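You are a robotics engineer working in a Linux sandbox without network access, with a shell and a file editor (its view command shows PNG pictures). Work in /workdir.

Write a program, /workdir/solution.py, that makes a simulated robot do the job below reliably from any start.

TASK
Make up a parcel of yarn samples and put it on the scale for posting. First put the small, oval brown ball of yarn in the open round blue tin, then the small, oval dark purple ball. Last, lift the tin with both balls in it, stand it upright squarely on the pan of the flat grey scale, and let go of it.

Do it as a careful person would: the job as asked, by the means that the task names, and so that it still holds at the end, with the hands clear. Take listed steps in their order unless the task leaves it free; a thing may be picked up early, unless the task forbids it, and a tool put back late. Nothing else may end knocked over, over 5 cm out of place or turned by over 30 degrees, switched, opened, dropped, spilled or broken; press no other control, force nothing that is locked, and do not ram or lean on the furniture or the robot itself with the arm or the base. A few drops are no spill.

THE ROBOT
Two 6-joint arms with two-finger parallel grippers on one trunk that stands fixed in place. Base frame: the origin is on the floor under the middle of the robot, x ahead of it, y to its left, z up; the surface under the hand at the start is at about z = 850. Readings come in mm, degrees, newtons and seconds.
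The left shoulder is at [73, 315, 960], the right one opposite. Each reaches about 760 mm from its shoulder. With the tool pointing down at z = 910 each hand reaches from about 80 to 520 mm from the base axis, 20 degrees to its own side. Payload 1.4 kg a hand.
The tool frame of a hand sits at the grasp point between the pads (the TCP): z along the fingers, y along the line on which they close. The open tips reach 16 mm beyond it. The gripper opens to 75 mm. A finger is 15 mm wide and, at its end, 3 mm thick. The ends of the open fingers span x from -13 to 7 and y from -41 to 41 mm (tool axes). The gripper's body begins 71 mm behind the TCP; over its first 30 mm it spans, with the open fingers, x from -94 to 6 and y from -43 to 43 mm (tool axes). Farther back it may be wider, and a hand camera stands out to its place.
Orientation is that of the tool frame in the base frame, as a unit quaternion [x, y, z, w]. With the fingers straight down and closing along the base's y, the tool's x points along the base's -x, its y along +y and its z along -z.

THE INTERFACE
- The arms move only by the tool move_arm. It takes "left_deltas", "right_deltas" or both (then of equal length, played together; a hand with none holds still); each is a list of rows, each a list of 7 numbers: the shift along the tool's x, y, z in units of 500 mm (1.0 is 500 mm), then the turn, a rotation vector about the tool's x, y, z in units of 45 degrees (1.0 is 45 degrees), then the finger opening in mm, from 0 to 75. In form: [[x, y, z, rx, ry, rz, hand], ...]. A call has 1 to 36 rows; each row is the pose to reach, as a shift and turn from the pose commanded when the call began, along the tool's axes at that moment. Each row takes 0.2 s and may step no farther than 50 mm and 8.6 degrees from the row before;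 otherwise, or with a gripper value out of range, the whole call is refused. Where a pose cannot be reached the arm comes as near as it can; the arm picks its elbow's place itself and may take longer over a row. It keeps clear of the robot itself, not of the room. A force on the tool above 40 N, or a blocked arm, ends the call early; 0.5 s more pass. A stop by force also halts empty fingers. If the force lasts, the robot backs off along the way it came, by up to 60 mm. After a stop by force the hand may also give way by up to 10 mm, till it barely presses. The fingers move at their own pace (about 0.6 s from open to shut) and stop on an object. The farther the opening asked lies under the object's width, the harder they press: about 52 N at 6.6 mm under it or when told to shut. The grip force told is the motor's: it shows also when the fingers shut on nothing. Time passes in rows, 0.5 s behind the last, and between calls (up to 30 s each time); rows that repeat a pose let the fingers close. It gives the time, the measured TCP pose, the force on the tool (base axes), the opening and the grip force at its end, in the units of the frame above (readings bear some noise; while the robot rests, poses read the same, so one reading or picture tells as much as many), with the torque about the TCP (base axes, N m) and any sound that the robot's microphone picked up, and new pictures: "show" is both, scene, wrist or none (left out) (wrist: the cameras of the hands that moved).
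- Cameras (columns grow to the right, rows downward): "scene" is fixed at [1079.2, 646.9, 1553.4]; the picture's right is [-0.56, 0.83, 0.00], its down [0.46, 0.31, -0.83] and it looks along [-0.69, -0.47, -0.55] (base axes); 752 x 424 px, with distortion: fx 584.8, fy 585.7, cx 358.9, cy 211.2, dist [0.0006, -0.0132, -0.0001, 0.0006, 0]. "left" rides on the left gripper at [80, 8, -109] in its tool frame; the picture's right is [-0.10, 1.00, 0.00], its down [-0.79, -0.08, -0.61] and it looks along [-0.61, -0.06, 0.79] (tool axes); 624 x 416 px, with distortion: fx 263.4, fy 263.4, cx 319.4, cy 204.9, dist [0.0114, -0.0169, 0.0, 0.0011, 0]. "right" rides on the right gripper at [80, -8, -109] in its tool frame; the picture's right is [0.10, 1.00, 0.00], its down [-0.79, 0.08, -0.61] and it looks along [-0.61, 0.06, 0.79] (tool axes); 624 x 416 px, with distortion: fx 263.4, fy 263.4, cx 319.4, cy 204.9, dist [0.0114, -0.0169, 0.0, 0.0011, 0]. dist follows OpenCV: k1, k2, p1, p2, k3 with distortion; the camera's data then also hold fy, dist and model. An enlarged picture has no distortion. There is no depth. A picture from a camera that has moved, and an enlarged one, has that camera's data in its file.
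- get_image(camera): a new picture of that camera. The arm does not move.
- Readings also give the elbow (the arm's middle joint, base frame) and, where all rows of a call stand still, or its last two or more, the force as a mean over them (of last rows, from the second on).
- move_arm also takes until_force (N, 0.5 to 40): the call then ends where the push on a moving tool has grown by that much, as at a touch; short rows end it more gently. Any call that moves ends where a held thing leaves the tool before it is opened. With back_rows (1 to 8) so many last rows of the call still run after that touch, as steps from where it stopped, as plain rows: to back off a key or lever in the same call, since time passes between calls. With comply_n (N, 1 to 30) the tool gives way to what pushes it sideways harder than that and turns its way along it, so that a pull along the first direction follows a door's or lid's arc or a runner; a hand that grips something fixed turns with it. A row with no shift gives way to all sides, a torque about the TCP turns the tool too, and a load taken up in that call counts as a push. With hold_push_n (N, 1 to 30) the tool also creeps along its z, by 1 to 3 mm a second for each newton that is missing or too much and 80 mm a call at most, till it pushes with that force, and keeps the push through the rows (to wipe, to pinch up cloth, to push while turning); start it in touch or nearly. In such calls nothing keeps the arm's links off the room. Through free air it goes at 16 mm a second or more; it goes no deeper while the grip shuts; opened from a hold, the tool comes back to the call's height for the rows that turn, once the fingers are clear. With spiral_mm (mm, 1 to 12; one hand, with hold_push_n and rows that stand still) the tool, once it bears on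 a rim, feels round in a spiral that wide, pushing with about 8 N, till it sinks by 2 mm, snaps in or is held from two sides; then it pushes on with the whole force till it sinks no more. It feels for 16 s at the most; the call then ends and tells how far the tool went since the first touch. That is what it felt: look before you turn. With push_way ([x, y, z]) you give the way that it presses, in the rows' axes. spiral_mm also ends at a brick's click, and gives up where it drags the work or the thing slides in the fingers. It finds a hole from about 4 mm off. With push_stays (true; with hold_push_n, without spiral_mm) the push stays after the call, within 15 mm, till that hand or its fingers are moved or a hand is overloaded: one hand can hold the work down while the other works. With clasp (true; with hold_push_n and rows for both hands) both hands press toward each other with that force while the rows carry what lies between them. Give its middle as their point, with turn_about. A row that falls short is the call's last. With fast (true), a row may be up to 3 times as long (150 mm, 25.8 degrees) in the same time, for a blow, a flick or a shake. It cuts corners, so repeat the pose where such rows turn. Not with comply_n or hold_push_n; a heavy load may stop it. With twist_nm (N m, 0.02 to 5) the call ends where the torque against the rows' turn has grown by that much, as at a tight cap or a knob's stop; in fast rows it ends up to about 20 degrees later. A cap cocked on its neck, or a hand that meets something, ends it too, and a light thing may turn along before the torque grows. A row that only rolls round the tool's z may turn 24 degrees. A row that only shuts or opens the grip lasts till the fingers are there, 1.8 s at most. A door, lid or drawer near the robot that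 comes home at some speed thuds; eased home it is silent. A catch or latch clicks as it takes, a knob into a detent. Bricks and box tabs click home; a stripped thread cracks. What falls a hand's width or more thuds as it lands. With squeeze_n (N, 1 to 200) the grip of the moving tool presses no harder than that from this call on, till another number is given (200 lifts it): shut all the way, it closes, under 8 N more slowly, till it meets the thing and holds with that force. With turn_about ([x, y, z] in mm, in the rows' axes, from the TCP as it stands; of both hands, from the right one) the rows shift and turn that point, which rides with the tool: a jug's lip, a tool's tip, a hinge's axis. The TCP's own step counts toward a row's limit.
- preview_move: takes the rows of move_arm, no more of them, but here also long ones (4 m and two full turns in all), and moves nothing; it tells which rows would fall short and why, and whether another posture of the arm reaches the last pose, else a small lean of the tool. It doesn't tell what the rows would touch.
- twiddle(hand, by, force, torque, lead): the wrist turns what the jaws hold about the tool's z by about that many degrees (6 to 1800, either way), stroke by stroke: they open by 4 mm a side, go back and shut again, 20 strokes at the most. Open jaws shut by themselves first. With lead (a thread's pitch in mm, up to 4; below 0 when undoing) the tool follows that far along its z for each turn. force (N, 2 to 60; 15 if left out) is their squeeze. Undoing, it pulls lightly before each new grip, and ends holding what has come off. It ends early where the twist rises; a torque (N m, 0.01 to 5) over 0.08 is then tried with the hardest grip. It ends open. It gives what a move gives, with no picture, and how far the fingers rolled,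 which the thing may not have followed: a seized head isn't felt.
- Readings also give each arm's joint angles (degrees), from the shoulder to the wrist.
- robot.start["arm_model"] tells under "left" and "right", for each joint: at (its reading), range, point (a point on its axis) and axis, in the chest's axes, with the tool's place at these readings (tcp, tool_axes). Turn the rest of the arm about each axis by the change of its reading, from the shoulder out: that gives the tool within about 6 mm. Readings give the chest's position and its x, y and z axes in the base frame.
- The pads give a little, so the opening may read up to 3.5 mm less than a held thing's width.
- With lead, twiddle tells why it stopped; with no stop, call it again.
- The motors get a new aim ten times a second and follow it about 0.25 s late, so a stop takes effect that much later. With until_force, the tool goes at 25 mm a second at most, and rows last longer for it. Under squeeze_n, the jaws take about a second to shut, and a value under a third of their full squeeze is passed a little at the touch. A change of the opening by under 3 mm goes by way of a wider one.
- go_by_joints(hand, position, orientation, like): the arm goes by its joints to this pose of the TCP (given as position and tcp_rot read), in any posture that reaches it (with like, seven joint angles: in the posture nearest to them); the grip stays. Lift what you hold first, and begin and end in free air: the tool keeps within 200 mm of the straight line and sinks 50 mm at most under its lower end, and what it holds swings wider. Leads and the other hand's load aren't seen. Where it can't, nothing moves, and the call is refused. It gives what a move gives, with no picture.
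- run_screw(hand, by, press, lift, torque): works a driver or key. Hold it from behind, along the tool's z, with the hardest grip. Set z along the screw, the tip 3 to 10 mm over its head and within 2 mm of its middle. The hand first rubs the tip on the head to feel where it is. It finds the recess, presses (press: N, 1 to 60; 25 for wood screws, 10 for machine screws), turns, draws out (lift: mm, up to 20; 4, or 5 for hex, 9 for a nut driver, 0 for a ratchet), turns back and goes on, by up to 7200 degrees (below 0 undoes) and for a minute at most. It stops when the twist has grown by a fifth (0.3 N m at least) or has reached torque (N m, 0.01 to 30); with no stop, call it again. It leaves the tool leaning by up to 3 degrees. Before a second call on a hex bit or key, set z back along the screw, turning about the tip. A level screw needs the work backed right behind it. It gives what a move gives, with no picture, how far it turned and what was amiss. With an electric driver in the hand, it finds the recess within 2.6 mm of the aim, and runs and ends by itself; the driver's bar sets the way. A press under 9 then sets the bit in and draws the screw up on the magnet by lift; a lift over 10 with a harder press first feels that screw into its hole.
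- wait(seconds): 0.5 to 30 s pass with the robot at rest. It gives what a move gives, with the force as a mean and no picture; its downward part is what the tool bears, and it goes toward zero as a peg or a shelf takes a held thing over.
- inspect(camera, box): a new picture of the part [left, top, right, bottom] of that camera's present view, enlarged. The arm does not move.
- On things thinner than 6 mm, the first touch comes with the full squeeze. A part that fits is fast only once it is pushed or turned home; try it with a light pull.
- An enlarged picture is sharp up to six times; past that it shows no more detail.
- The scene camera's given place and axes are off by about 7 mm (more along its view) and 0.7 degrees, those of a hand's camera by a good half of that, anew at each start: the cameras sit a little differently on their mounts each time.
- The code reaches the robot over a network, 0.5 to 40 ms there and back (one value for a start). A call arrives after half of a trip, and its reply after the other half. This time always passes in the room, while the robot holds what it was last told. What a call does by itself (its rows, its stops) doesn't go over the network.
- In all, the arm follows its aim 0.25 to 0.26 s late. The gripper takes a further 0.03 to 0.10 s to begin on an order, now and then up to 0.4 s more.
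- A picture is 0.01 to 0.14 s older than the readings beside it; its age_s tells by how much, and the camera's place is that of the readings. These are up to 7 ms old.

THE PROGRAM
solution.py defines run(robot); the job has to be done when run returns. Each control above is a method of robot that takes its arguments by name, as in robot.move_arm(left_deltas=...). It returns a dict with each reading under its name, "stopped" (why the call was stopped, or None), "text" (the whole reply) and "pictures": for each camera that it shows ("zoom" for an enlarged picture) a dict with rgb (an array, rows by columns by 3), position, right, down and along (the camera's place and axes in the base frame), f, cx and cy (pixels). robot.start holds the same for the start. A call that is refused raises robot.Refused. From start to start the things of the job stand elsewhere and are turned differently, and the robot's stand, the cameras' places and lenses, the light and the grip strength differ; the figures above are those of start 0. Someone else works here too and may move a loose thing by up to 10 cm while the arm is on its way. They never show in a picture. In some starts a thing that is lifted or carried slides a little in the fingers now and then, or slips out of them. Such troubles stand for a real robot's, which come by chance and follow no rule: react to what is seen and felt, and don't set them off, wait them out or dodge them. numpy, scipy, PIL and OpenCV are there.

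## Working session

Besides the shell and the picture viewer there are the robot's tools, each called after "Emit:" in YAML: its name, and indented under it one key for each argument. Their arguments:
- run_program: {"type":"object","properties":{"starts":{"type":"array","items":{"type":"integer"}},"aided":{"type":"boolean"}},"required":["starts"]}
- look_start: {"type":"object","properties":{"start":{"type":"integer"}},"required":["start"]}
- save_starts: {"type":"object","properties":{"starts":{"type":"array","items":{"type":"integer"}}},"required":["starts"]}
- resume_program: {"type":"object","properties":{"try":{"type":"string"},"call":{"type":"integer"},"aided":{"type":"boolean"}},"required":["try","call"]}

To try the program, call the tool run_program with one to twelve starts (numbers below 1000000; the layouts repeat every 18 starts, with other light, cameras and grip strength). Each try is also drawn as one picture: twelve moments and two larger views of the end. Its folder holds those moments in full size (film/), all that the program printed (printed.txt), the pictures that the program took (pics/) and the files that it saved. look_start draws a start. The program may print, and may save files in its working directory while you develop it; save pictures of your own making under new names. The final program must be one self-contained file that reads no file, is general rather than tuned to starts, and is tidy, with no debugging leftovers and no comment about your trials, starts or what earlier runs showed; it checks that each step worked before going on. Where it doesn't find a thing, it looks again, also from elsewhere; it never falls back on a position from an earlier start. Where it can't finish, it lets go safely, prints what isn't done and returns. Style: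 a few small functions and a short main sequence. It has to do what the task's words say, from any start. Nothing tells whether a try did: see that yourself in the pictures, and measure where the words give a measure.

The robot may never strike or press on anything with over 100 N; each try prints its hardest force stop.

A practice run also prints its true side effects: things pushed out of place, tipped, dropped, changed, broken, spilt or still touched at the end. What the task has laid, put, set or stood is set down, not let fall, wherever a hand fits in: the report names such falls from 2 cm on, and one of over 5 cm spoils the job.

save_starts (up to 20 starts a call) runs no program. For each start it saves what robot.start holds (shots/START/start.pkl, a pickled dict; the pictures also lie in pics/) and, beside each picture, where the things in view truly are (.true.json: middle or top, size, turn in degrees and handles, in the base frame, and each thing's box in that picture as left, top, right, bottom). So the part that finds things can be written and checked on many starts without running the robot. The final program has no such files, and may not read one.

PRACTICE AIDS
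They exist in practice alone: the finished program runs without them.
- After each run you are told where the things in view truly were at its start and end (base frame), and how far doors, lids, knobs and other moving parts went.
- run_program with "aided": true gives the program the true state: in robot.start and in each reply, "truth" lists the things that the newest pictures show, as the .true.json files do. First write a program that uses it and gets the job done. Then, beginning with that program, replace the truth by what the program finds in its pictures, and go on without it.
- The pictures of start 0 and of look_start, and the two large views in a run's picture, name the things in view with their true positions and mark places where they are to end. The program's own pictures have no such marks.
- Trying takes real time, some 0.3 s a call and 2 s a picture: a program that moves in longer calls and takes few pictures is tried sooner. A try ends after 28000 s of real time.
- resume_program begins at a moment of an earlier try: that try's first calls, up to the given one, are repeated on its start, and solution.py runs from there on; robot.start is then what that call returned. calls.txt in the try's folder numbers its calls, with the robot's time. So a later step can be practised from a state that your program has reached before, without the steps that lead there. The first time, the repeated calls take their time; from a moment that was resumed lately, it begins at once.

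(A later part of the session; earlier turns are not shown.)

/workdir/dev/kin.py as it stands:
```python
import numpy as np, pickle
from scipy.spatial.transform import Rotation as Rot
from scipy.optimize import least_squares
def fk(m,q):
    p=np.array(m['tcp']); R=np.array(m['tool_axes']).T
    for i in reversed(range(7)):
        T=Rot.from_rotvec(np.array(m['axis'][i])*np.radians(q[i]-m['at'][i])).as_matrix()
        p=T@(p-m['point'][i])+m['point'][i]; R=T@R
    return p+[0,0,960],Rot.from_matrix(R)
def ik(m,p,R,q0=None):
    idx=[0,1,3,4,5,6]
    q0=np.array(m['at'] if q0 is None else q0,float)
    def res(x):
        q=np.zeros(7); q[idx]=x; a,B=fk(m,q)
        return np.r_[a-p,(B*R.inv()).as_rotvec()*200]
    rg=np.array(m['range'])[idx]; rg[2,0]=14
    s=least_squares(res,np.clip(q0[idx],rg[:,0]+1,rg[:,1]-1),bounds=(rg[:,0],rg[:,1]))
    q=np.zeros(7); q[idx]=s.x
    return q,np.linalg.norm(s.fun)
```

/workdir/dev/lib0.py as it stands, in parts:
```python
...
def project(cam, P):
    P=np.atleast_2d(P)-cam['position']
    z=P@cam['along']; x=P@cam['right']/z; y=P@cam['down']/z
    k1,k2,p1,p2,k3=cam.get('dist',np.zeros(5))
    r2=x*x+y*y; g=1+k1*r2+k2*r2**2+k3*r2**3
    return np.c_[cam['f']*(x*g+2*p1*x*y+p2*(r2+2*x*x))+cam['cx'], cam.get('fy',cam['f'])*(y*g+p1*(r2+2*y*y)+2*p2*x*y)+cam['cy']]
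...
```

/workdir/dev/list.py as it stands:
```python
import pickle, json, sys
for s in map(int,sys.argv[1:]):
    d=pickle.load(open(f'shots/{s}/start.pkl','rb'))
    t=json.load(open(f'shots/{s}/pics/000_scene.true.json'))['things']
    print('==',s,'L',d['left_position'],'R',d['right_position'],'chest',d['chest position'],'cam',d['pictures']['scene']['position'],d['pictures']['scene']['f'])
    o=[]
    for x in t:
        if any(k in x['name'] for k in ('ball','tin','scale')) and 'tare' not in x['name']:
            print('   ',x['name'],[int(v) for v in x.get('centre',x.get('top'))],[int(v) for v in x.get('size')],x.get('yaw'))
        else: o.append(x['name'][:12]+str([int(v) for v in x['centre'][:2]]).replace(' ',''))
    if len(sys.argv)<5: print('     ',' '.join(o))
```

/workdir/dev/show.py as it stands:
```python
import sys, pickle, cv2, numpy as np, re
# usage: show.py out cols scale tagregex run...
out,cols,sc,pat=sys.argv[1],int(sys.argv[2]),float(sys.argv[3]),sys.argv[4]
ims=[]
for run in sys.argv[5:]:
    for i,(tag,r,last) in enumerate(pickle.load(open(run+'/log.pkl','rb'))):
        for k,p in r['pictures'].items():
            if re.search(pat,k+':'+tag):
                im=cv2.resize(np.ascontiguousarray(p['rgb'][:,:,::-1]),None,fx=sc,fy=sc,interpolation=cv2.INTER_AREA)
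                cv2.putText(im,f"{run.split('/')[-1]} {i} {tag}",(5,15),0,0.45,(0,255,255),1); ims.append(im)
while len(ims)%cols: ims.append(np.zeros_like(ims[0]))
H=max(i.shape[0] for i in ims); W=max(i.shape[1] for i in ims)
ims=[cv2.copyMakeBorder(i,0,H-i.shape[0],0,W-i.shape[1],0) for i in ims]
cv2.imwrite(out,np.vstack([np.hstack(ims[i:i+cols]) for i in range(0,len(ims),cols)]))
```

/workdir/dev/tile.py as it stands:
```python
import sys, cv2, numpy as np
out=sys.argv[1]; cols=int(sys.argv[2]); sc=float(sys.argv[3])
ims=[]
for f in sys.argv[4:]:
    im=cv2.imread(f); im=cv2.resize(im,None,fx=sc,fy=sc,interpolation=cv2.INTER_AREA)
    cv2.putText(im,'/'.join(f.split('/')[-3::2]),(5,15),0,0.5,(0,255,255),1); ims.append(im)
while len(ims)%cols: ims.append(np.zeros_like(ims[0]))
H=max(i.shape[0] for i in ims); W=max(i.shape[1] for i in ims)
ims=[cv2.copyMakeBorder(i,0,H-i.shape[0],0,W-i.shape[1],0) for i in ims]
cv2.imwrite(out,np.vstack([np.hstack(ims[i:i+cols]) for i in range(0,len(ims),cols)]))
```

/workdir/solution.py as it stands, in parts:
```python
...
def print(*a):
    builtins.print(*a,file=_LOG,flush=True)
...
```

View /workdir/dev/a.png

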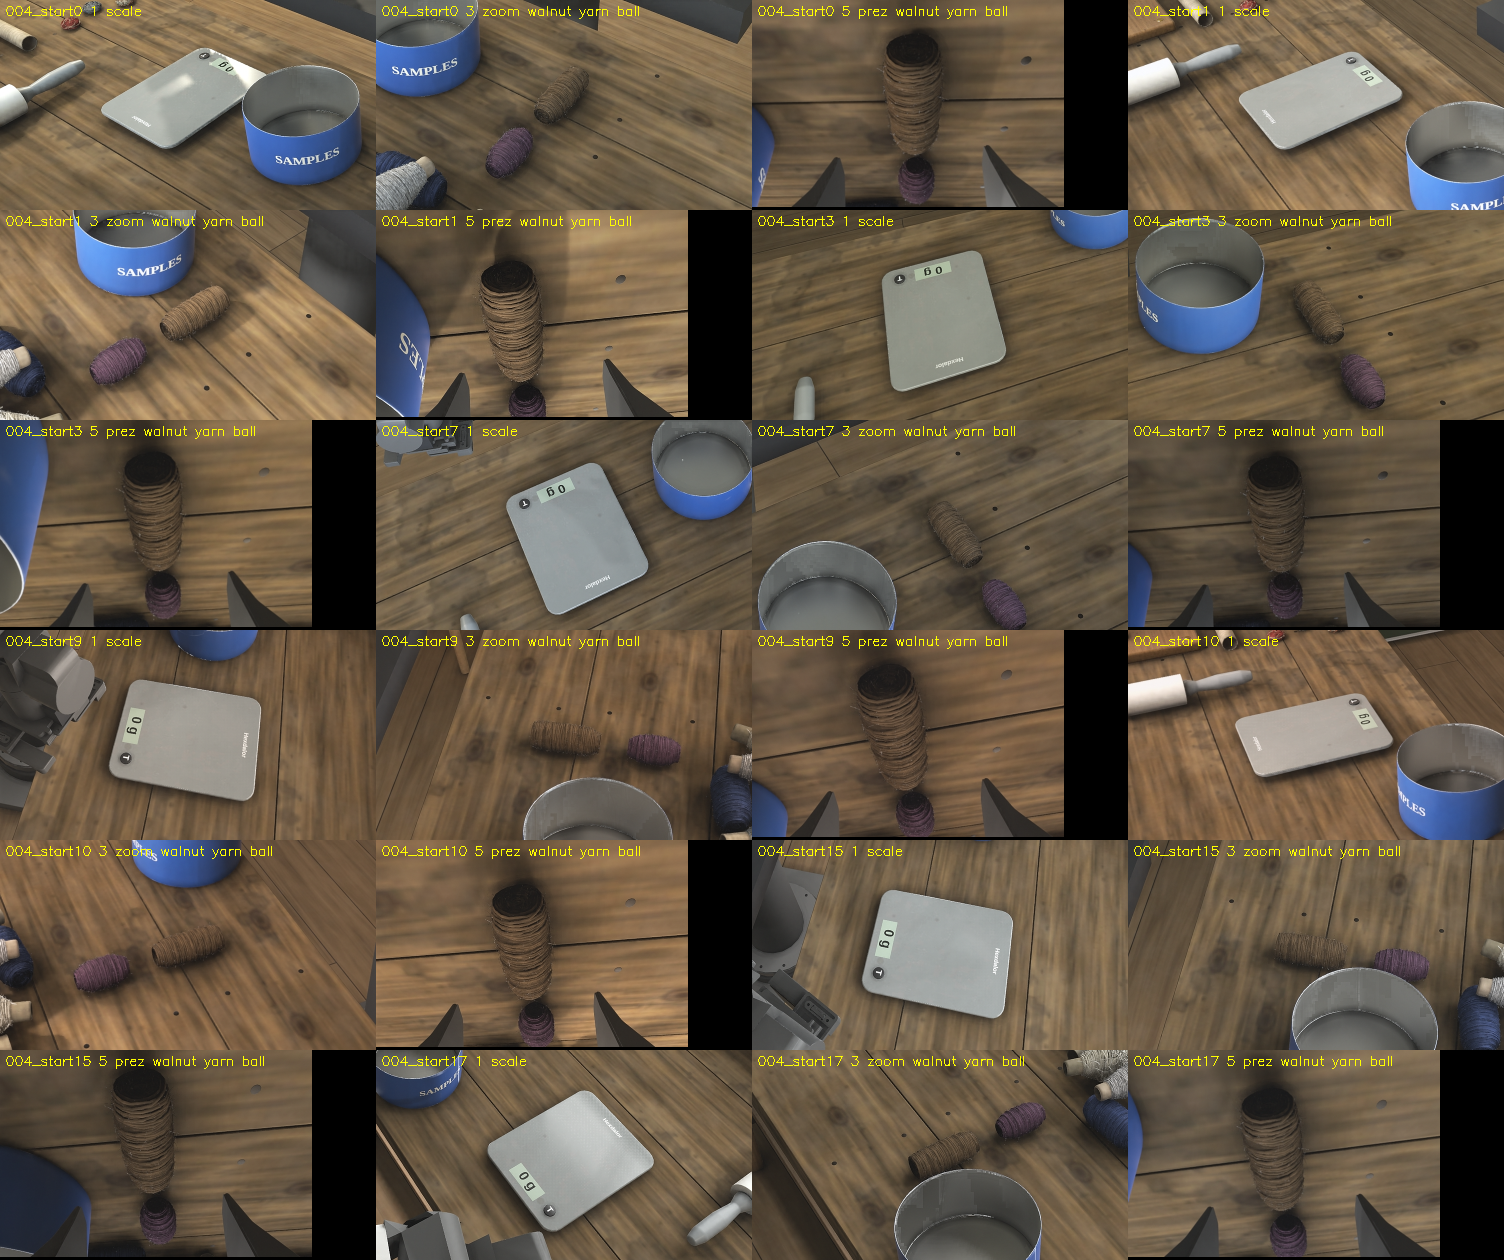

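```bash
cd /workdir
cat > dev/tex.py <<'E'
import sys,pickle,cv2,numpy as np,re
ims=[]
for run in sys.argv[2:]:
    for tag,r,last in pickle.load(open(run+'/log.pkl','rb')):
        if re.search(sys.argv[1],tag):
            p=list(r['pictures'].values())[0]; rgb=p['rgb'].astype(np.float32)
            g=np.log(rgb.mean(2)+15)
            hp=np.abs(cv2.GaussianBlur(g,(0,0),0.7)-cv2.GaussianBlur(g,(0,0),1.6))
            e=cv2.medianBlur(np.clip(hp*4000,0,255).astype(np.uint8),15)
            print(run,tag,p['f'],np.percentile(e,[20,50,95,99]))
            im=cv2.applyColorMap(np.clip(e/np.median(e)*40,0,255).astype(np.uint8),cv2.COLORMAP_TURBO)
            ims.append(cv2.resize(im,(376,210),interpolation=cv2.INTER_AREA))
cols=4
while len(ims)%cols: ims.append(np.zeros_like(ims[0]))
cv2.imwrite('dev/a.png',np.vstack([np.hstack(ims[i:i+cols]) for i in range(0,len(ims),cols)]))
E
python3 dev/tex.py '(zoom|prez) waln' runs/004_start{0,1,3,7,9,10,15,17}
```

```text
runs/004_start0 zoom walnut yarn ball 1431.7 [ 12.  20. 142. 215.]
runs/004_start0 prez walnut yarn ball 543.3 [  7.  12. 132. 199.]
runs/004_start1 zoom walnut yarn ball 1407.0 [ 10.  16. 153. 237.]
runs/004_start1 prez walnut yarn ball 543.3 [  7.  11. 255. 255.]
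runs/004_start3 zoom walnut yarn ball 1496.4 [ 11.  18.  95. 167.]
runs/004_start3 prez walnut yarn ball 543.3 [  7.  13. 159. 234.]
runs/004_start7 zoom walnut yarn ball 2105.8 [ 11.  15. 108. 173.]
runs/004_start7 prez walnut yarn ball 543.3 [  8.  13. 145. 210.]
runs/004_start9 zoom walnut yarn ball 1703.2 [ 11.  16. 114. 174.]
runs/004_start9 prez walnut yarn ball 543.3 [  7.  12. 173. 247.]
runs/004_start10 zoom walnut yarn ball 1722.5 [ 11.  16. 119. 186.]
runs/004_start10 prez walnut yarn ball 543.3 [  7.  13. 194. 255.]
runs/004_start15 zoom walnut yarn ball 1698.1 [ 11.  15. 132. 198.]
runs/004_start15 prez walnut yarn ball 543.3 [  8.  13. 182. 255.]
runs/004_start17 zoom walnut yarn ball 1759.1 [ 11.  17. 171. 255.]
runs/004_start17 prez walnut yarn ball 543.3 [  7.  12. 155. 228.]
```

View /workdir/dev/a.png

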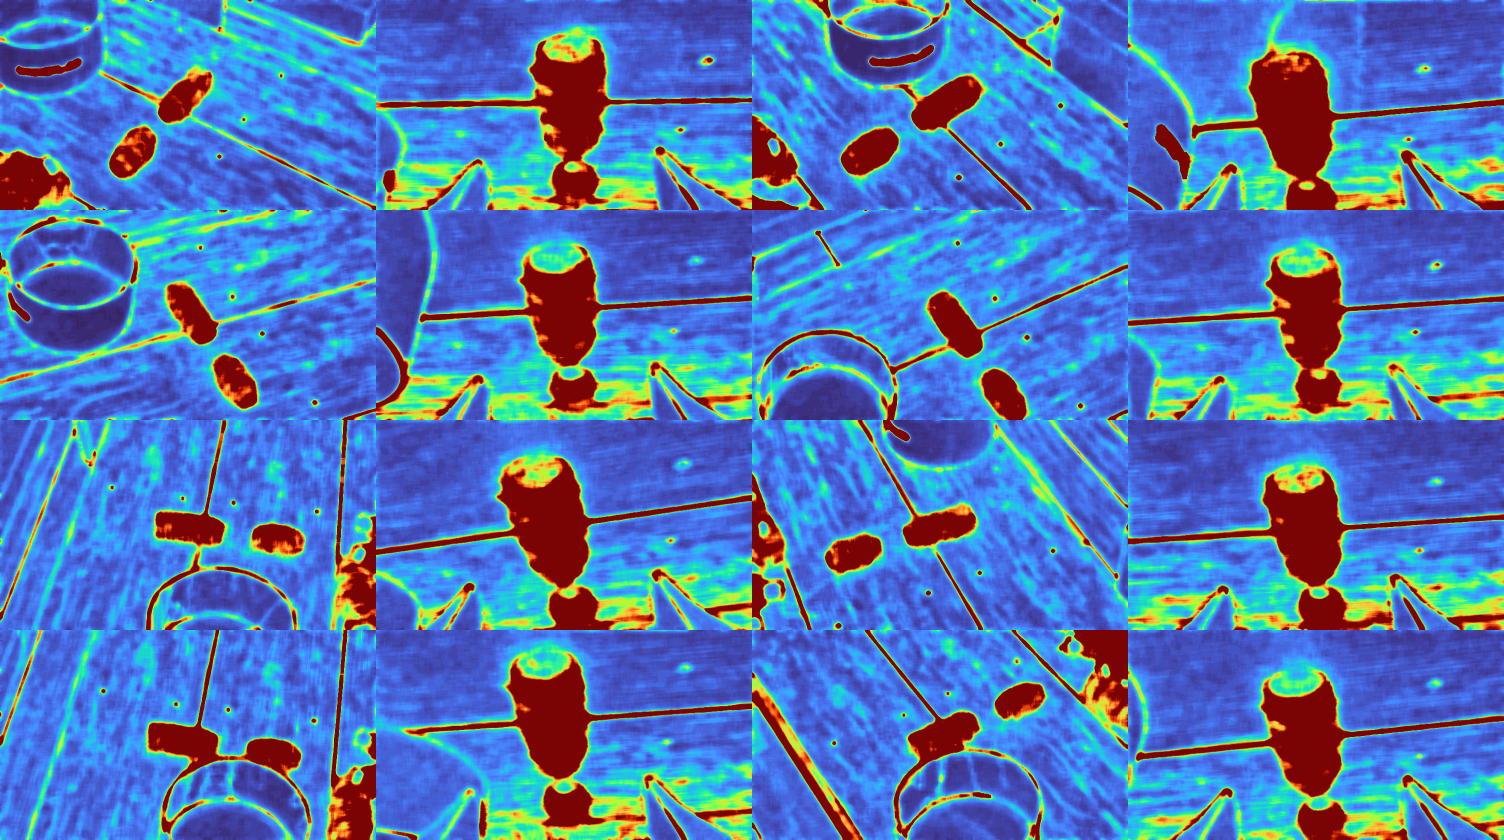

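```bash
cd /workdir; cat > dev/stats.py <<'E'
import sys,pickle,cv2,numpy as np,re,glob,json
sys.path.insert(0,'dev'); from lib0 import project
import collections
out=collections.defaultdict(list)
def samp(p,c,r):
    u,v=project(p,c)[0]; H,W=p['rgb'].shape[:2]; k=max(1,int(r*p['f']/np.linalg.norm(c-p['position'])))
    if not(k<u<W-k and k<v<H-k): return None
    m=np.median(p['rgb'][int(v)-k:int(v)+k+1,int(u)-k:int(u)+k+1].reshape(-1,3),0)+1
    return np.log(m[0]/m[1]),np.log(m[2]/m[1]),m.mean()
for run in glob.glob('runs/004*'):
    for tag,r,last in pickle.load(open(run+'/log.pkl','rb')):
        if re.search('^(zoom|prez|scale)',tag):
            p=list(r['pictures'].values())[0]
            m=np.median(p['rgb'].reshape(-1,3),0)+1; out[tag[:4]+' median'].append((np.log(m[0]/m[1]),np.log(m[2]/m[1]),m.mean()))
            for x in r['truth']:
                if 'centre' in x and ('ball' in x['name'] or 'cop' in x['name'] or x['name']=='yarn scale'):
                    if 'ball' in x['name'] and x['name'][:4] in('waln','dams') and x['name'][:4] not in tag: continue
                    s=samp(p,np.array(x['centre']),10)
                    if s: out[tag[:4]+' '+x['name']].append(s)
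for k in sorted(out):
    a=np.array(out[k])
    if len(a)>2: print(f'{k:36}',len(a),a.min(0).round(2),np.median(a,0).round(2),a.max(0).round(2))
E
python3 dev/stats.py
```

```text
prez black and white yarn ball       3 [-2.0e-02 -1.2e-01  5.1e+01] [ 2.0e-02 -3.0e-02  8.7e+01] [4.000e-02 2.000e-02 8.767e+01]
prez cornflower blue yarn cop        3 [-0.08 -0.07 67.  ] [ 3.0e-02 -5.0e-02  7.9e+01] [4.0e-02 0.0e+00 8.5e+01]
prez damson yarn ball                10 [ 0.04  0.03 23.67] [ 0.22  0.12 47.83] [ 0.3   0.18 71.67]
prez denim heather yarn cop          3 [-9.000e-02 -6.000e-02  6.367e+01] [0.000e+00 3.000e-02 6.567e+01] [ 0.    0.24 90.33]
prez median                          18 [ 0.09 -0.32 60.67] [ 0.16 -0.23 78.67] [ 0.24  0.   99.  ]
prez navy yarn ball                  9 [-0.17 -0.04 28.67] [-0.08  0.2  41.67] [4.000e-02 3.100e-01 7.767e+01]
prez red marl yarn cop               3 [-2.0000e-02 -7.0000e-02  1.0833e+02] [ 3.00e-02 -5.00e-02  1.43e+02] [6.0000e-02 3.0000e-02 1.5067e+02]
prez shaggy cream yarn cop           3 [ 5.000e-02 -1.300e-01  5.967e+01] [ 6.000e-02 -1.200e-01  8.933e+01] [ 9.0e-02 -7.0e-02  1.1e+02]
prez silver marl yarn cop            3 [ 4.0e-02 -9.0e-02  7.4e+01] [ 8.0000e-02 -8.0000e-02  1.1333e+02] [ 8.0000e-02 -7.0000e-02  1.2733e+02]
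prez walnut yarn ball                8 [ 0.16 -0.29 58.33] [ 0.2  -0.26 70.67] [ 0.23 -0.2  73.67]
scal median                          8 [ 0.12 -0.33 85.  ] [ 0.16 -0.28 96.83] [  0.23  -0.23 106.67]
scal yarn scale                      8 [-5.0000e-02 -9.0000e-02  1.4433e+02] [-2.0000e-02 -4.0000e-02  1.6633e+02] [5.0000e-02 1.0000e-02 1.8133e+02]
zoom damson yarn ball                10 [ 3.000e-02 -7.000e-02  5.867e+01] [ 0.24  0.15 68.67] [ 0.34  0.18 91.67]
zoom median                          18 [ 6.000e-02 -3.300e-01  7.367e+01] [ 0.14 -0.25 87.67] [  0.25  -0.14 116.33]
zoom navy yarn ball                  11 [-0.15 -0.15 48.  ] [-0.11  0.27 69.  ] [1.4000e-01 3.6000e-01 1.7867e+02]
zoom walnut yarn ball                8 [ 0.14 -0.32 57.33] [ 0.18 -0.27 70.5 ] [ 0.27 -0.21 88.33]
```

Emit:
save_starts:
  starts: [18,19,20,21,22,23,24,25,26,27,28,29,30,31,32,33,34,35,36,37]

```text
shots/18: start.pkl, pics/000_scene.true.json, pics/000_right.true.json, pics/000_left.true.json
shots/19: start.pkl, pics/000_scene.true.json, pics/000_right.true.json, pics/000_left.true.json
shots/20: start.pkl, pics/000_scene.true.json, pics/000_right.true.json, pics/000_left.true.json
shots/21: start.pkl, pics/000_scene.true.json, pics/000_right.true.json, pics/000_left.true.json
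shots/22: start.pkl, pics/000_scene.true.json, pics/000_right.true.json, pics/000_left.true.json
shots/23: start.pkl, pics/000_scene.true.json, pics/000_right.true.json, pics/000_left.true.json
shots/24: start.pkl, pics/000_scene.true.json, pics/000_right.true.json, pics/000_left.true.json
shots/25: start.pkl, pics/000_scene.true.json, pics/000_right.true.json, pics/000_left.true.json
shots/26: start.pkl, pics/000_scene.true.json, pics/000_right.true.json, pics/000_left.true.json
shots/27: start.pkl, pics/000_scene.true.json, pics/000_right.true.json, pics/000_left.true.json
shots/28: start.pkl, pics/000_scene.true.json, pics/000_right.true.json, pics/000_left.true.json
shots/29: start.pkl, pics/000_scene.true.json, pics/000_right.true.json, pics/000_left.true.json
shots/30: start.pkl, pics/000_scene.true.json, pics/000_right.true.json, pics/000_left.true.json
shots/31: start.pkl, pics/000_scene.true.json, pics/000_right.true.json, pics/000_left.true.json
shots/32: start.pkl, pics/000_scene.true.json, pics/000_right.true.json, pics/000_left.true.json
shots/33: start.pkl, pics/000_scene.true.json, pics/000_right.true.json, pics/000_left.true.json
shots/34: start.pkl, pics/000_scene.true.json, pics/000_right.true.json, pics/000_left.true.json
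shots/35: start.pkl, pics/000_scene.true.json, pics/000_right.true.json, pics/000_left.true.json
shots/36: start.pkl, pics/000_scene.true.json, pics/000_right.true.json, pics/000_left.true.json
shots/37: start.pkl, pics/000_scene.true.json, pics/000_right.true.json, pics/000_left.true.json
```

```bash
cd /workdir; python3 dev/tile.py dev/a.png 4 0.5 $(for s in $(seq 18 37); do echo shots/$s/pics/000_scene.png; done); python3 dev/list.py 18 19 20 21 22 | grep -E '==|tin'; cat > dev/stats2.py <<'E'
import sys,pickle,cv2,numpy as np,json,glob
sys.path.insert(0,'dev'); from lib0 import project
import collections
np.set_printoptions(suppress=True,linewidth=200)
out=collections.defaultdict(list)
def uv(m): m=m+1.; return np.array([np.log(m[0]/m[1]),np.log(m[2]/m[1]),m.mean()])
def samp(p,c,r):
    u,v=project(p,c)[0]; H,W=p['rgb'].shape[:2]; k=max(1,int(r*p['f']/np.linalg.norm(c-p['position'])))
    if not(k<u<W-k and k<v<H-k): return None
    return uv(np.median(p['rgb'][int(v)-k:int(v)+k+1,int(u)-k:int(u)+k+1].reshape(-1,3),0))
for d in glob.glob('shots/*'):
    s=pickle.load(open(d+'/start.pkl','rb')); p=s['pictures']['scene']
    T={x['name']:np.array(x.get('centre',x.get('top'))) for x in json.load(open(d+'/pics/000_scene.true.json'))['things']}
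    w=samp(p,T['walnut yarn ball']+[60,80,-19],30); out['wood'].append(w)
    for c in ('left','right'): out['wrist wood'].append(uv(np.median(s['pictures'][c]['rgb'][80:160].reshape(-1,3),0)))
    t=T['sample tin']; v=p['position']-t; v[2]=0; T['sample tin']=t+82*v/np.linalg.norm(v)+[0,0,25]
    for n in ('sample tin','damson yarn ball','yarn scale pan','navy yarn ball','maroon yarn cop','rust yarn cop'):
        if n in T:
            a=samp(p,T[n],7)
            if a is not None: out[n].append(a)
for k in out:
    a=np.array([x for x in out[k] if x is not None]); print(f'{k:20}',len(a),np.percentile(a,3,0).round(2),np.median(a,0).round(2),np.percentile(a,97,0).round(2))
E
python3 dev/stats2.py
```

```text
== 18 L [269.8, 581.8, 888.0] R [396.8, -297.0, 884.6] chest [-0.2, -0.0, 960.1] cam [1009.3 -332.3 1657.2] 520.4
    sample tin [516, 82, 895] [166, 166, 90] 136.0
== 19 L [398.6, 299.5, 884.9] R [397.9, -300.4, 885.0] chest [0.1, -0.1, 959.9] cam [ 938.6  173.9 1773.5] 575.8
    sample tin [468, -48, 895] [166, 166, 90] 159.0
== 20 L [398.8, 299.7, 887.1] R [398.6, -297.4, 885.7] chest [0.2, 0.1, 959.8] cam [ 991.  -184.8 1700.1] 496.0
    sample tin [468, -29, 895] [166, 166, 90] 96.0
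== 21 L [396.4, 299.2, 884.9] R [393.9, -299.7, 884.3] chest [0.0, 0.1, 960.1] cam [ 752.4  537.1 1705.2] 535.8
    sample tin [509, 58, 895] [166, 166, 90] 0.0
== 22 L [398.7, 299.7, 885.2] R [396.3, -300.8, 884.4] chest [-0.1, 0.0, 960.1] cam [1028.6 -201.1 1662.4] 507.7
    sample tin [510, 37, 895] [166, 166, 90] 159.0
wood                 33 [ 0.13 -0.38 73.15] [ 0.18 -0.28 94.33] [  0.29  -0.19 115.32]
wrist wood           76 [ 0.15 -0.38 72.67] [ 0.2  -0.29 95.17] [  0.25  -0.19 119.83]
sample tin           38 [-0.52  0.18 64.68] [ -0.4    0.49 115.  ] [ -0.06   0.59 168.9 ]
damson yarn ball     38 [ 0.17  0.06 49.11] [ 0.25  0.16 68.  ] [  0.35   0.23 107.27]
yarn scale pan       38 [ -0.06  -0.1  136.11] [ -0.01  -0.02 165.17] [  0.06   0.03 217.14]
navy yarn ball       33 [-0.18 -0.16 47.33] [-0.07  0.27 68.33] [  0.16   0.38 152.4 ]
maroon yarn cop      12 [ 0.05 -0.16 40.55] [ 0.41 -0.02 49.17] [  0.55   0.05 157.14]
rust yarn cop        13 [ 0.47 -0.71 66.79] [  0.56  -0.58 114.  ] [  0.68  -0.38 148.33]
```

View /workdir/dev/a.png

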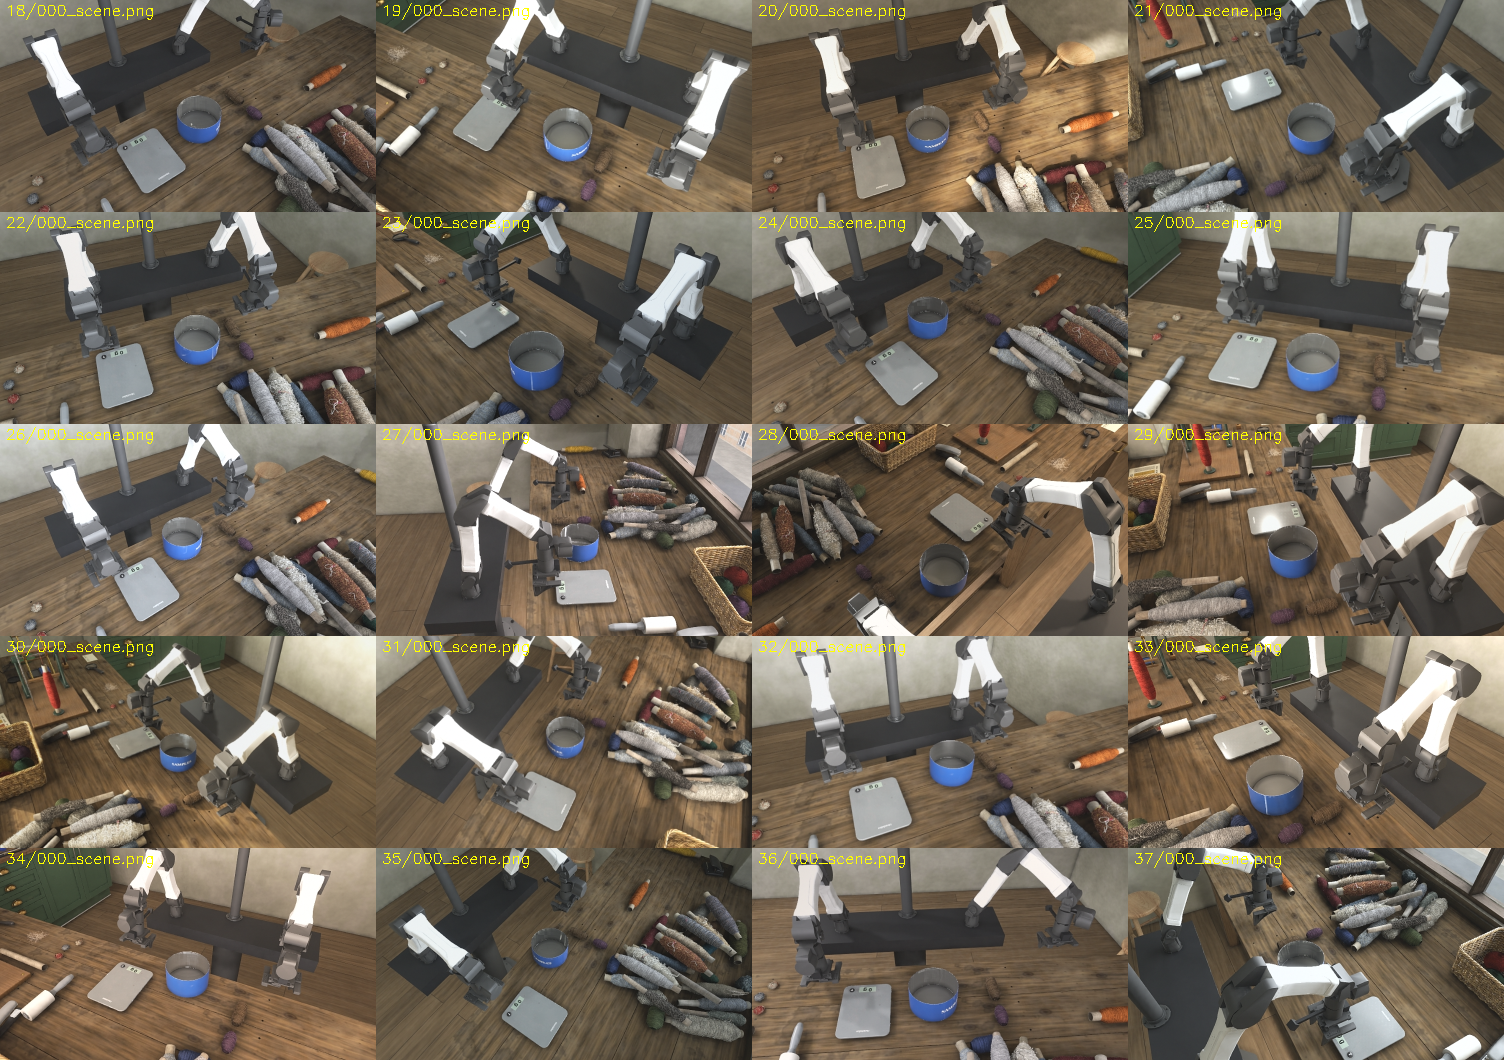

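```bash
cd /workdir; python3 - <<'E'
import pickle,glob,numpy as np
S=set(); P=[]
for d in glob.glob('shots/*'):
    s=pickle.load(open(d+'/start.pkl','rb'))
    for c,p in s['pictures'].items(): S.add((c,p['rgb'].shape,p.get('model'))); 
    P.append([s['pictures']['left']['f'],s['pictures']['left']['dist'][0],s['pictures']['scene']['dist'][0],*s['pictures']['scene']['position']])
P=np.array(P); print(S); print(P.min(0),P.max(0))
E
cat > dev/see.py <<'E'
import cv2
import numpy as np
from scipy import ndimage
from scipy.optimize import least_squares
from scipy.spatial.transform import Rotation

TABLE_Z = 850.0
UP = np.array([0.0, 0.0, 1.0])
TIN_RADIUS, TIN_HEIGHT = 82.0, 90.0
SCALE_HALF, SCALE_CORNER, SCALE_HEIGHT, PAN_SHIFT = (110.0, 85.0), 18.0, 18.0, 18.0
BALL_RADIUS = 20.0
BALL_LENGTH = {"brown": 90.0, "purple": 67.0}

def unit(degrees):
    a = np.radians(degrees)
    return np.stack([np.cos(a), np.sin(a), 0 * a], -1)

def bearing(v):
    return np.degrees(np.arctan2(v[1], v[0]))

def at_height(p, z):
    return np.array([p[0], p[1], z])

def project(view, points):
    rel = points - view["position"]
    depth = np.maximum(rel @ view["along"], 1.0)
    return np.stack([view["f"] * (rel @ view["right"]) / depth + view["cx"],
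                     view["f"] * (rel @ view["down"]) / depth + view["cy"]], -1)

def on_plane(view, points, z):
    rel = points - view["position"]
    return view["position"] + rel * (z - view["position"][2]) / rel[..., 2:]

def top_view(view, centre, half, per_mm):
    steps = np.arange(-half, half, 1 / per_mm)
    grid = centre + np.stack(np.meshgrid(steps, steps, [0.0]), -1)[:, :, 0]
    uv = project(view, grid).astype(np.float32)
    height, width = view["rgb"].shape[:2]
    seen = ((uv > 0) & (uv < (width - 1, height - 1))).all(-1)
    return cv2.remap(view["rgb"], uv, None, cv2.INTER_LINEAR, borderMode=cv2.BORDER_REPLICATE), grid, seen

def tints(rgb, blur):
    r, g, b = np.log(cv2.GaussianBlur(rgb.astype(np.float32), (0, 0), blur) + 1).transpose(2, 0, 1)
    return r - g, b - g

def morph(mask, op, size):
    disc = cv2.getStructuringElement(cv2.MORPH_ELLIPSE, (int(size) | 1,) * 2)
    return cv2.morphologyEx(mask.astype(np.uint8), op, disc) > 0

def blobs(mask):
    labels, count = ndimage.label(mask)
    order = np.argsort(-np.bincount(labels.ravel(), minlength=count + 1)[1:])
    return [labels == i + 1 for i in order[:6]]

def fit_outline(view, mask, outline, guess, slack):
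    """outline(q) -> 3d points"""
    edge = ndimage.distance_transform_edt(~mask) - ndimage.distance_transform_edt(mask)
    edge -= 0.5 * np.sign(edge)
    height, width = mask.shape
    def gaps(q):
        points = outline(q)
        uv = project(view, points)
        mm = ndimage.map_coordinates(edge, uv.T[::-1], order=1, mode="nearest") * ((points - view["position"]) @ view["along"]) / view["f"]
        return mm, ((uv > 1) & (uv < (width - 2, height - 2))).all(1)
    q = guess = np.array(guess, float)
    for reach in (20, 8, 3, 1):
        inside = gaps(q)[1]
        def cost(q):
            gap = gaps(q)[0][inside]
            return np.r_[gap / np.hypot(1, gap / reach), min(reach, 3) * (q - guess) / slack]
        q = least_squares(cost, q, x_scale=np.minimum(slack, 10), max_nfev=25).x
    gap, inside = gaps(q)
    return q, np.mean(inside & (np.abs(gap) < 2))

def tin_outline(view, q):
    turn = Rotation.from_rotvec([q[3], q[4], 0], degrees=True)
    radius = q[5] if len(q) > 5 else TIN_RADIUS
    eye = turn.inv().apply(view["position"] - q[:3])
    spread = np.degrees(np.arccos(min(1, radius / np.hypot(*eye[:2]))))
    arc = radius * unit(bearing(eye) + np.linspace(-spread, spread, 30))
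    sides = arc[[0, -1], None] + np.linspace(5, TIN_HEIGHT - 5, 12)[:, None] * UP
    return turn.apply(np.vstack([arc, arc + TIN_HEIGHT * UP, *sides]) - TIN_HEIGHT / 2 * UP) + q[:3]

def blue_mask(view):
    red, blue = tints(view["rgb"], 0.8)
    return ndimage.binary_fill_holes(morph(blue - red > 0.5, cv2.MORPH_CLOSE, 5))
E
cat > dev/t_tin0.py <<'E'
import sys,pickle,glob,re; sys.path.insert(0,'dev')
from see import *
np.set_printoptions(suppress=True,linewidth=200,precision=1)
def undist(p):
    if 'dist' not in p: return p
    K=np.array([[p['f'],0,p['cx']],[0,p['fy'],p['cy']],[0,0,1]]); K2=K.copy(); K2[1,1]=p['f']
    return {**p,'rgb':cv2.undistort(p['rgb'],K,p['dist'],None,K2)}
if __name__=='__main__':
  for run in sorted(glob.glob('runs/00[34]*')):
    for tag,r,last in pickle.load(open(run+'/log.pkl','rb')):
        k,p=list(r['pictures'].items())[0]
        if re.search(sys.argv[1],k+':'+tag):
            T=[x for x in r['truth'] if x['name']=='sample tin']
            if not T or T[0]['tilt']>8: continue
            c=np.array(T[0]['centre']); p=undist(p); m=blue_mask(p)
            free=len(sys.argv)>2
            q,s=fit_outline(p,m,lambda q:tin_outline(p,q),[*c,0,0]+[82]*free,np.array([100,100,1,1,1,20] if free else [100,100,10,4,4]))
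            print(run[9:],k,tag,q[:3]-c,q[3:],round(s,2))
E
python3 dev/t_tin0.py 'zoom:(after|end)' 1;  python3 dev/t_tin0.py '(left|right):(tinlook|over tin|tin pre)' | grep -E 'start(2|3|9|10) '
```

```text
{('scene', (424, 752, 3), 'radial'), ('left', (416, 624, 3), 'radial'), ('right', (416, 624, 3), 'radial')}
[ 2.6340e+02  1.1400e-02  6.0000e-04  1.5710e+02 -1.0885e+03  1.5071e+03] [2.6340e+02 1.1400e-02 6.0000e-04 1.1797e+03 9.6100e+02 2.0537e+03]
start2 zoom after [ -6.9 -19.7  -0.1] [ 0.5  0.5 80. ] 0.75
start2 zoom after [ -6.8 -19.8  -0.1] [ 0.6  0.2 80. ] 0.75
start2 zoom end [  8.4 -26.6  -0. ] [ 0.2  0.2 63.4] 0.46
start0 zoom after [-13.  -18.1  -0.1] [-0.9  0.5 81.3] 0.79
start0 zoom after [-12.6 -18.3  -0.1] [-0.9  0.6 80.9] 0.74
start0 zoom end [-10.4 -21.6  -0.1] [-0.9  1.  78.3] 0.71
start1 zoom after [-8.6 -5.7 -0.1] [-0.9  0.7 78. ] 0.7
start1 zoom after [-9.7 -6.2 -0.1] [-0.7  1.1 78.7] 0.69
start1 zoom end [-8.1 -8.2 -0.1] [-0.9  0.9 78.1] 0.75
start10 zoom after [15.8  2.7 -0. ] [-0.6 -0.7 70.3] 0.57
start10 zoom after [15.  -0.2 -0. ] [-0.6  0.1 70.7] 0.58
start15 zoom after [-3.1 -9.2 -0. ] [ 1.  -0.  80.6] 0.69
start15 zoom after [-3.4 -8.9 -0. ] [ 1.2 -0.3 80.8] 0.71
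start15 zoom end [ 12.5 -89.   -0. ] [ 2.8 -0.   0. ] 0.93
start17 zoom after [  6.2 -16.2  -0. ] [ 0.6 -0.8 72.6] 0.46
start3 zoom after [-5.1  3.1 -0.1] [ 0.8  0.9 82.3] 0.83
start3 zoom after [-5.   3.1 -0.1] [ 0.8  0.9 82.3] 0.83
start3 zoom end [-0.2  0.3 -0.1] [ 0.   1.1 82.2] 0.86
start7 zoom after [22.8  9.6 -0. ] [ 1.2 -0.5 80.8] 0.81
start7 zoom after [23.   9.5 -0. ] [ 1.1 -0.5 80.7] 0.81
start7 zoom end [23.9  8.8  0. ] [ 0.7 -0.3 81.4] 0.79
start9 zoom after [ 4.9 -5.1 -0. ] [ 0.9 -0.1 74.7] 0.63
start9 zoom after [ 6.  -6.1 -0. ] [ 0.9 -0.2 73.5] 0.62
start9 zoom end [ -5.2 -78.2  -0.1] [ 2.7 -1.7  0. ] 0.93
start2 left tinlook [ 22.3 -20.9  -8.3] [-2.2 -4. ] 0.52
start2 left over tin [-3.8 54.4 -0.3] [-25.3  -7.4] 1.0
start2 left tinlook [ 22.5 -21.6  -9.5] [-1.9 -3.8] 0.54
start2 left over tin [-0.3  0.1  0. ] [-0. -0.] 0.0
start2 right tin pre0 [ 7.7 12.8  1.6] [ 2.1 -2.6] 0.79
start2 right tin pre [ 7.6 11.3 -1.1] [ 1.8 -1.8] 0.7
start10 left tinlook [33.9  1.5 -5. ] [-18.4 -28.3] 0.3
start10 left over tin [-0.1  0.1  0. ] [-0. -0.] 0.0
start10 left tinlook [ 36.3   0.9 -17.7] [-17.3 -21.7] 0.27
start10 left over tin [-0.3  0.   0. ] [-0. -0.] 0.0
start10 right tin pre0 [ 13.5  24.9 -19. ] [ 1.2 -3.6] 0.48
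start10 right tin pre [ 13.9  20.1 -15.8] [-0.8 -4.2] 0.52
start3 left tinlook [ 28.4 -26.5 -12.9] [-20.1 -25.3] 0.36
start3 left over tin [ 0. -0.  0.] [0. 0.] 0.0
start3 left tinlook [ 6.3 14.4 -4.6] [ 3.3 -3.5] 0.24
start3 left over tin [-0.2  0.   0. ] [-0. -0.] 0.0
start3 right tin pre0 [-36.7 -22.1  -2.9] [ 38.7 -21.7] 1.0
start3 right tin pre [11.8 10.7 -9.3] [-0.2  2.3] 0.61
start9 left tinlook [ 8.2 -9.5 -9.6] [-3.6 -2.4] 0.45
start9 left over tin [-11.3  -3.8  -0.5] [-2.7  1.3] 0.08
start9 left tinlook [ 9.4 -9.7 -9.7] [-3.5 -1.8] 0.55
start9 left over tin [-13.3   1.1  -1.2] [-1.  -0.4] 0.07
start9 right tin pre0 [ -0.2   4.7 -16.3] [0.4 0. ] 0.71
start9 right tin pre [  2.9   7.8 -21.8] [-0.4 -0.3] 0.56
```

```bash
cd /workdir; cat > dev/t_blue.py <<'E'
import sys,pickle,glob,re; sys.path.insert(0,'dev')
from see import *
ims=[]
for run,pat in [('004_start10','left:tinlook'),('004_start3','left:tinlook'),('004_start9','left:over tin'),('004_start10','right:tin pre$'),('004_start9','zoom:end'),('004_start17','zoom:after')]:
    for tag,r,last in pickle.load(open('runs/'+run+'/log.pkl','rb')):
        k,p=list(r['pictures'].items())[0]
        if re.search(pat,k+':'+tag):
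            u,v=tints(p['rgb'],0.8)
            a=cv2.applyColorMap(np.clip((v-u+0.6)/1.6*255,0,255).astype(np.uint8),cv2.COLORMAP_TURBO)
            ims.append(np.hstack([cv2.resize(x,(374,250),interpolation=cv2.INTER_AREA) for x in (p['rgb'][:,:,::-1].copy(),a)]))
            m=(v-u>0.2); print(run,pat,np.percentile((v-u)[m],[10,30,50,90]).round(2)); break
cv2.imwrite('dev/a.png',np.vstack([np.hstack(ims[i:i+2]) for i in range(0,6,2)]))
E
python3 dev/t_blue.py
```

```text
004_start10 left:tinlook [0.28 0.38 0.42 0.48]
004_start3 left:tinlook [0.29 0.4  0.48 0.61]
004_start9 left:over tin [0.25 0.29 0.34 0.41]
004_start10 right:tin pre$ [0.38 0.52 0.59 0.71]
004_start9 zoom:end [0.35 0.41 0.49 0.69]
004_start17 zoom:after [0.35 0.55 0.64 0.76]
```

View /workdir/dev/a.png

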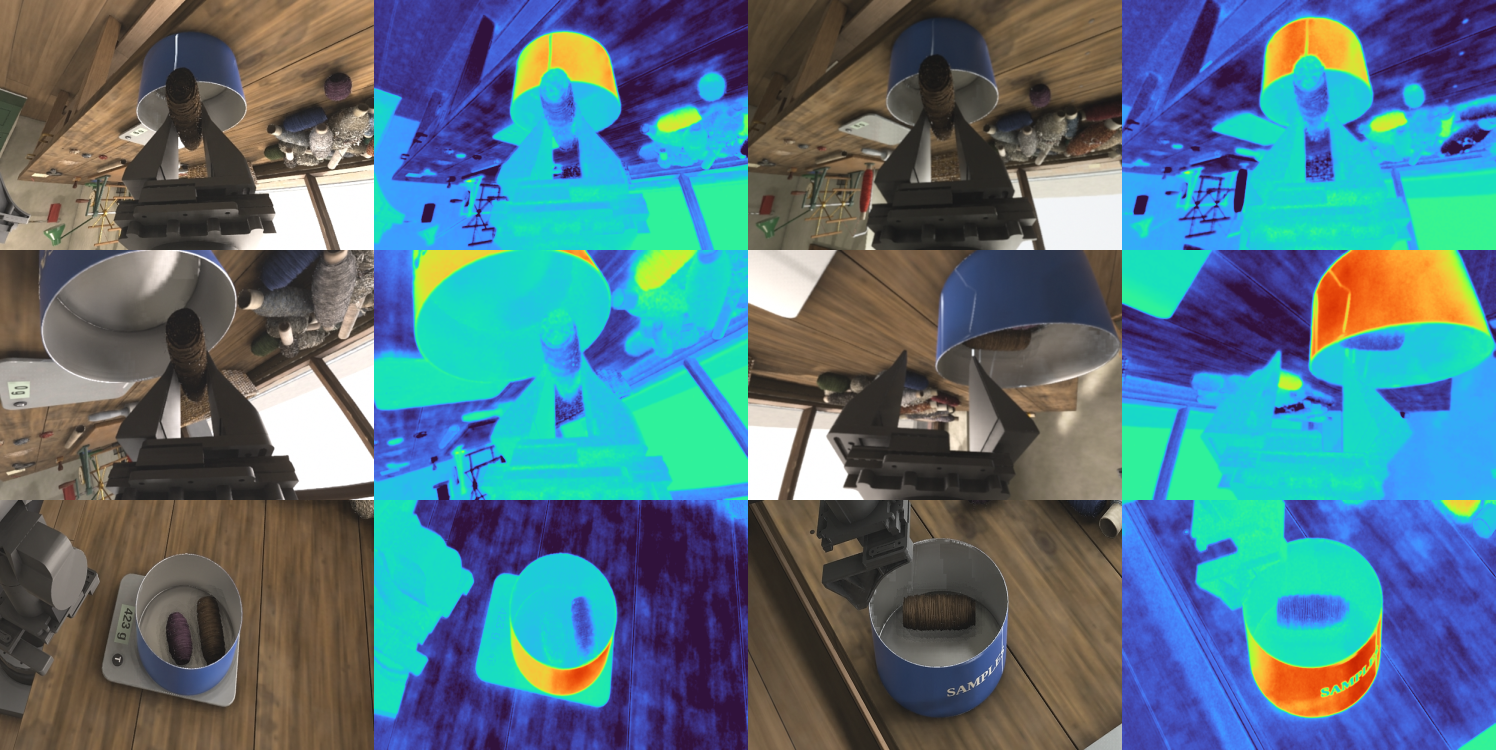

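```bash
cd /workdir; sed -i 's/blue - red > 0.5,/blue - red > 0.16,/' dev/see.py; python3 dev/t_tin0.py 'zoom:(end|zoom waln|scale)' 1 | awk '$NF>0.6';  python3 dev/t_tin0.py '(left|right):(tinlook|over tin|tin pre)' | grep -E 'start(2|3|9|10) '
```

```text
start2 zoom scale [ -8.5 -17.5  -0. ] [-0.2  0.5 82.5] 0.67
start2 zoom end [ -7.4 -14.2   0. ] [-0.5  0.1 83. ] 0.9
start0 zoom scale [-15.1 -17.9   0.1] [ 0.1 -0.5 83.9] 0.87
start0 zoom zoom walnut yarn ball [-14.  -16.3   0. ] [ 0.4 -0.6 82.6] 0.65
start0 zoom end [-14.2 -20.5   0. ] [ 0.5 -0.3 83.4] 0.93
start1 zoom zoom walnut yarn ball [-13.7  -7.5  -0. ] [-0.1  0.1 82.9] 0.93
start1 zoom end [-12.4 -10.    0. ] [ 0.3  0.2 83.4] 0.92
start15 zoom end [-1.4 -8.6  0. ] [-0.2 -0.2 83. ] 0.85
start17 zoom scale [ 4.  -1.7 -0. ] [ 0.3 -0.7 84.1] 0.64
start3 zoom zoom walnut yarn ball [-5.6  2.9  0. ] [ 0.5 -0.4 83.6] 0.93
start3 zoom end [-0.5  0.   0.1] [ 0.6 -0.7 83.6] 0.92
start7 zoom scale [20.7  9.7  0. ] [ 0.6 -1.7 82.7] 0.79
start7 zoom end [22.8  8.9  0. ] [ 0.5 -2.4 83.1] 0.93
start9 zoom end [-2.8  3.3  0. ] [-0.  -0.4 82.4] 0.85
start2 left tinlook [  8.3 -13.1   7.6] [-2.1 -2.9] 0.85
start2 left over tin [  6.6 -12.5   2.2] [-1.6 -2.4] 0.68
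start2 left tinlook [  7.9 -13.4   7.6] [-2.2 -3. ] 0.89
start2 left over tin [  7.4 -11.7   1.5] [-1.5 -2.1] 0.6
start2 right tin pre0 [5.4 7.7 7.2] [ 1.7 -2.5] 0.92
start2 right tin pre [5.4 6.8 5.3] [ 1.8 -2.3] 0.81
start10 left tinlook [ 6.5 -8.2  0.2] [-0.3 -2.2] 0.83
start10 left over tin [ 31.5 -25.9   1.1] [-15.6 -23.4] 1.0
start10 left tinlook [ 6.8 -8.5 -1.1] [-0.3 -1.5] 0.87
start10 left over tin [11.9 -7.6  4.2] [-1.3 -7.1] 0.51
start10 right tin pre0 [0.4 6.5 1.8] [ 1.5 -2.1] 0.89
start10 right tin pre [1.1 2.2 4.8] [ 2.3 -2.5] 0.74
start3 left tinlook [-1.7  3.3 -4.2] [0.  0.1] 0.77
start3 left over tin [ 15.5 -12.3   3.9] [-14.9 -15.1] 1.0
start3 left tinlook [ 0.2  2.8 -7.8] [0.6 0.9] 0.88
start3 left over tin [ 6.2 -4.6  4.9] [-8.3 -6.4] 0.44
start3 right tin pre0 [-3.7 17.9  4.9] [40.3 -9.3] 1.0
start3 right tin pre [ 8.8  4.1 -5.1] [-0.3  3.1] 0.74
start9 left tinlook [-9.8 -0.9 13.3] [-4.7 -0.2] 0.77
start9 left over tin [-8.4 -2.5  2.2] [-2.2  1. ] 0.37
start9 left tinlook [-9.8 -0.8 13.5] [-4.7 -0.3] 0.83
start9 left over tin [-9.1  0.8  3. ] [-2.4  1.8] 0.25
start9 right tin pre0 [-5.4 -3.6 -3.8] [0.5 0.8] 0.85
start9 right tin pre [-3.9 -2.1 -4.4] [0.  0.9] 0.65
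```

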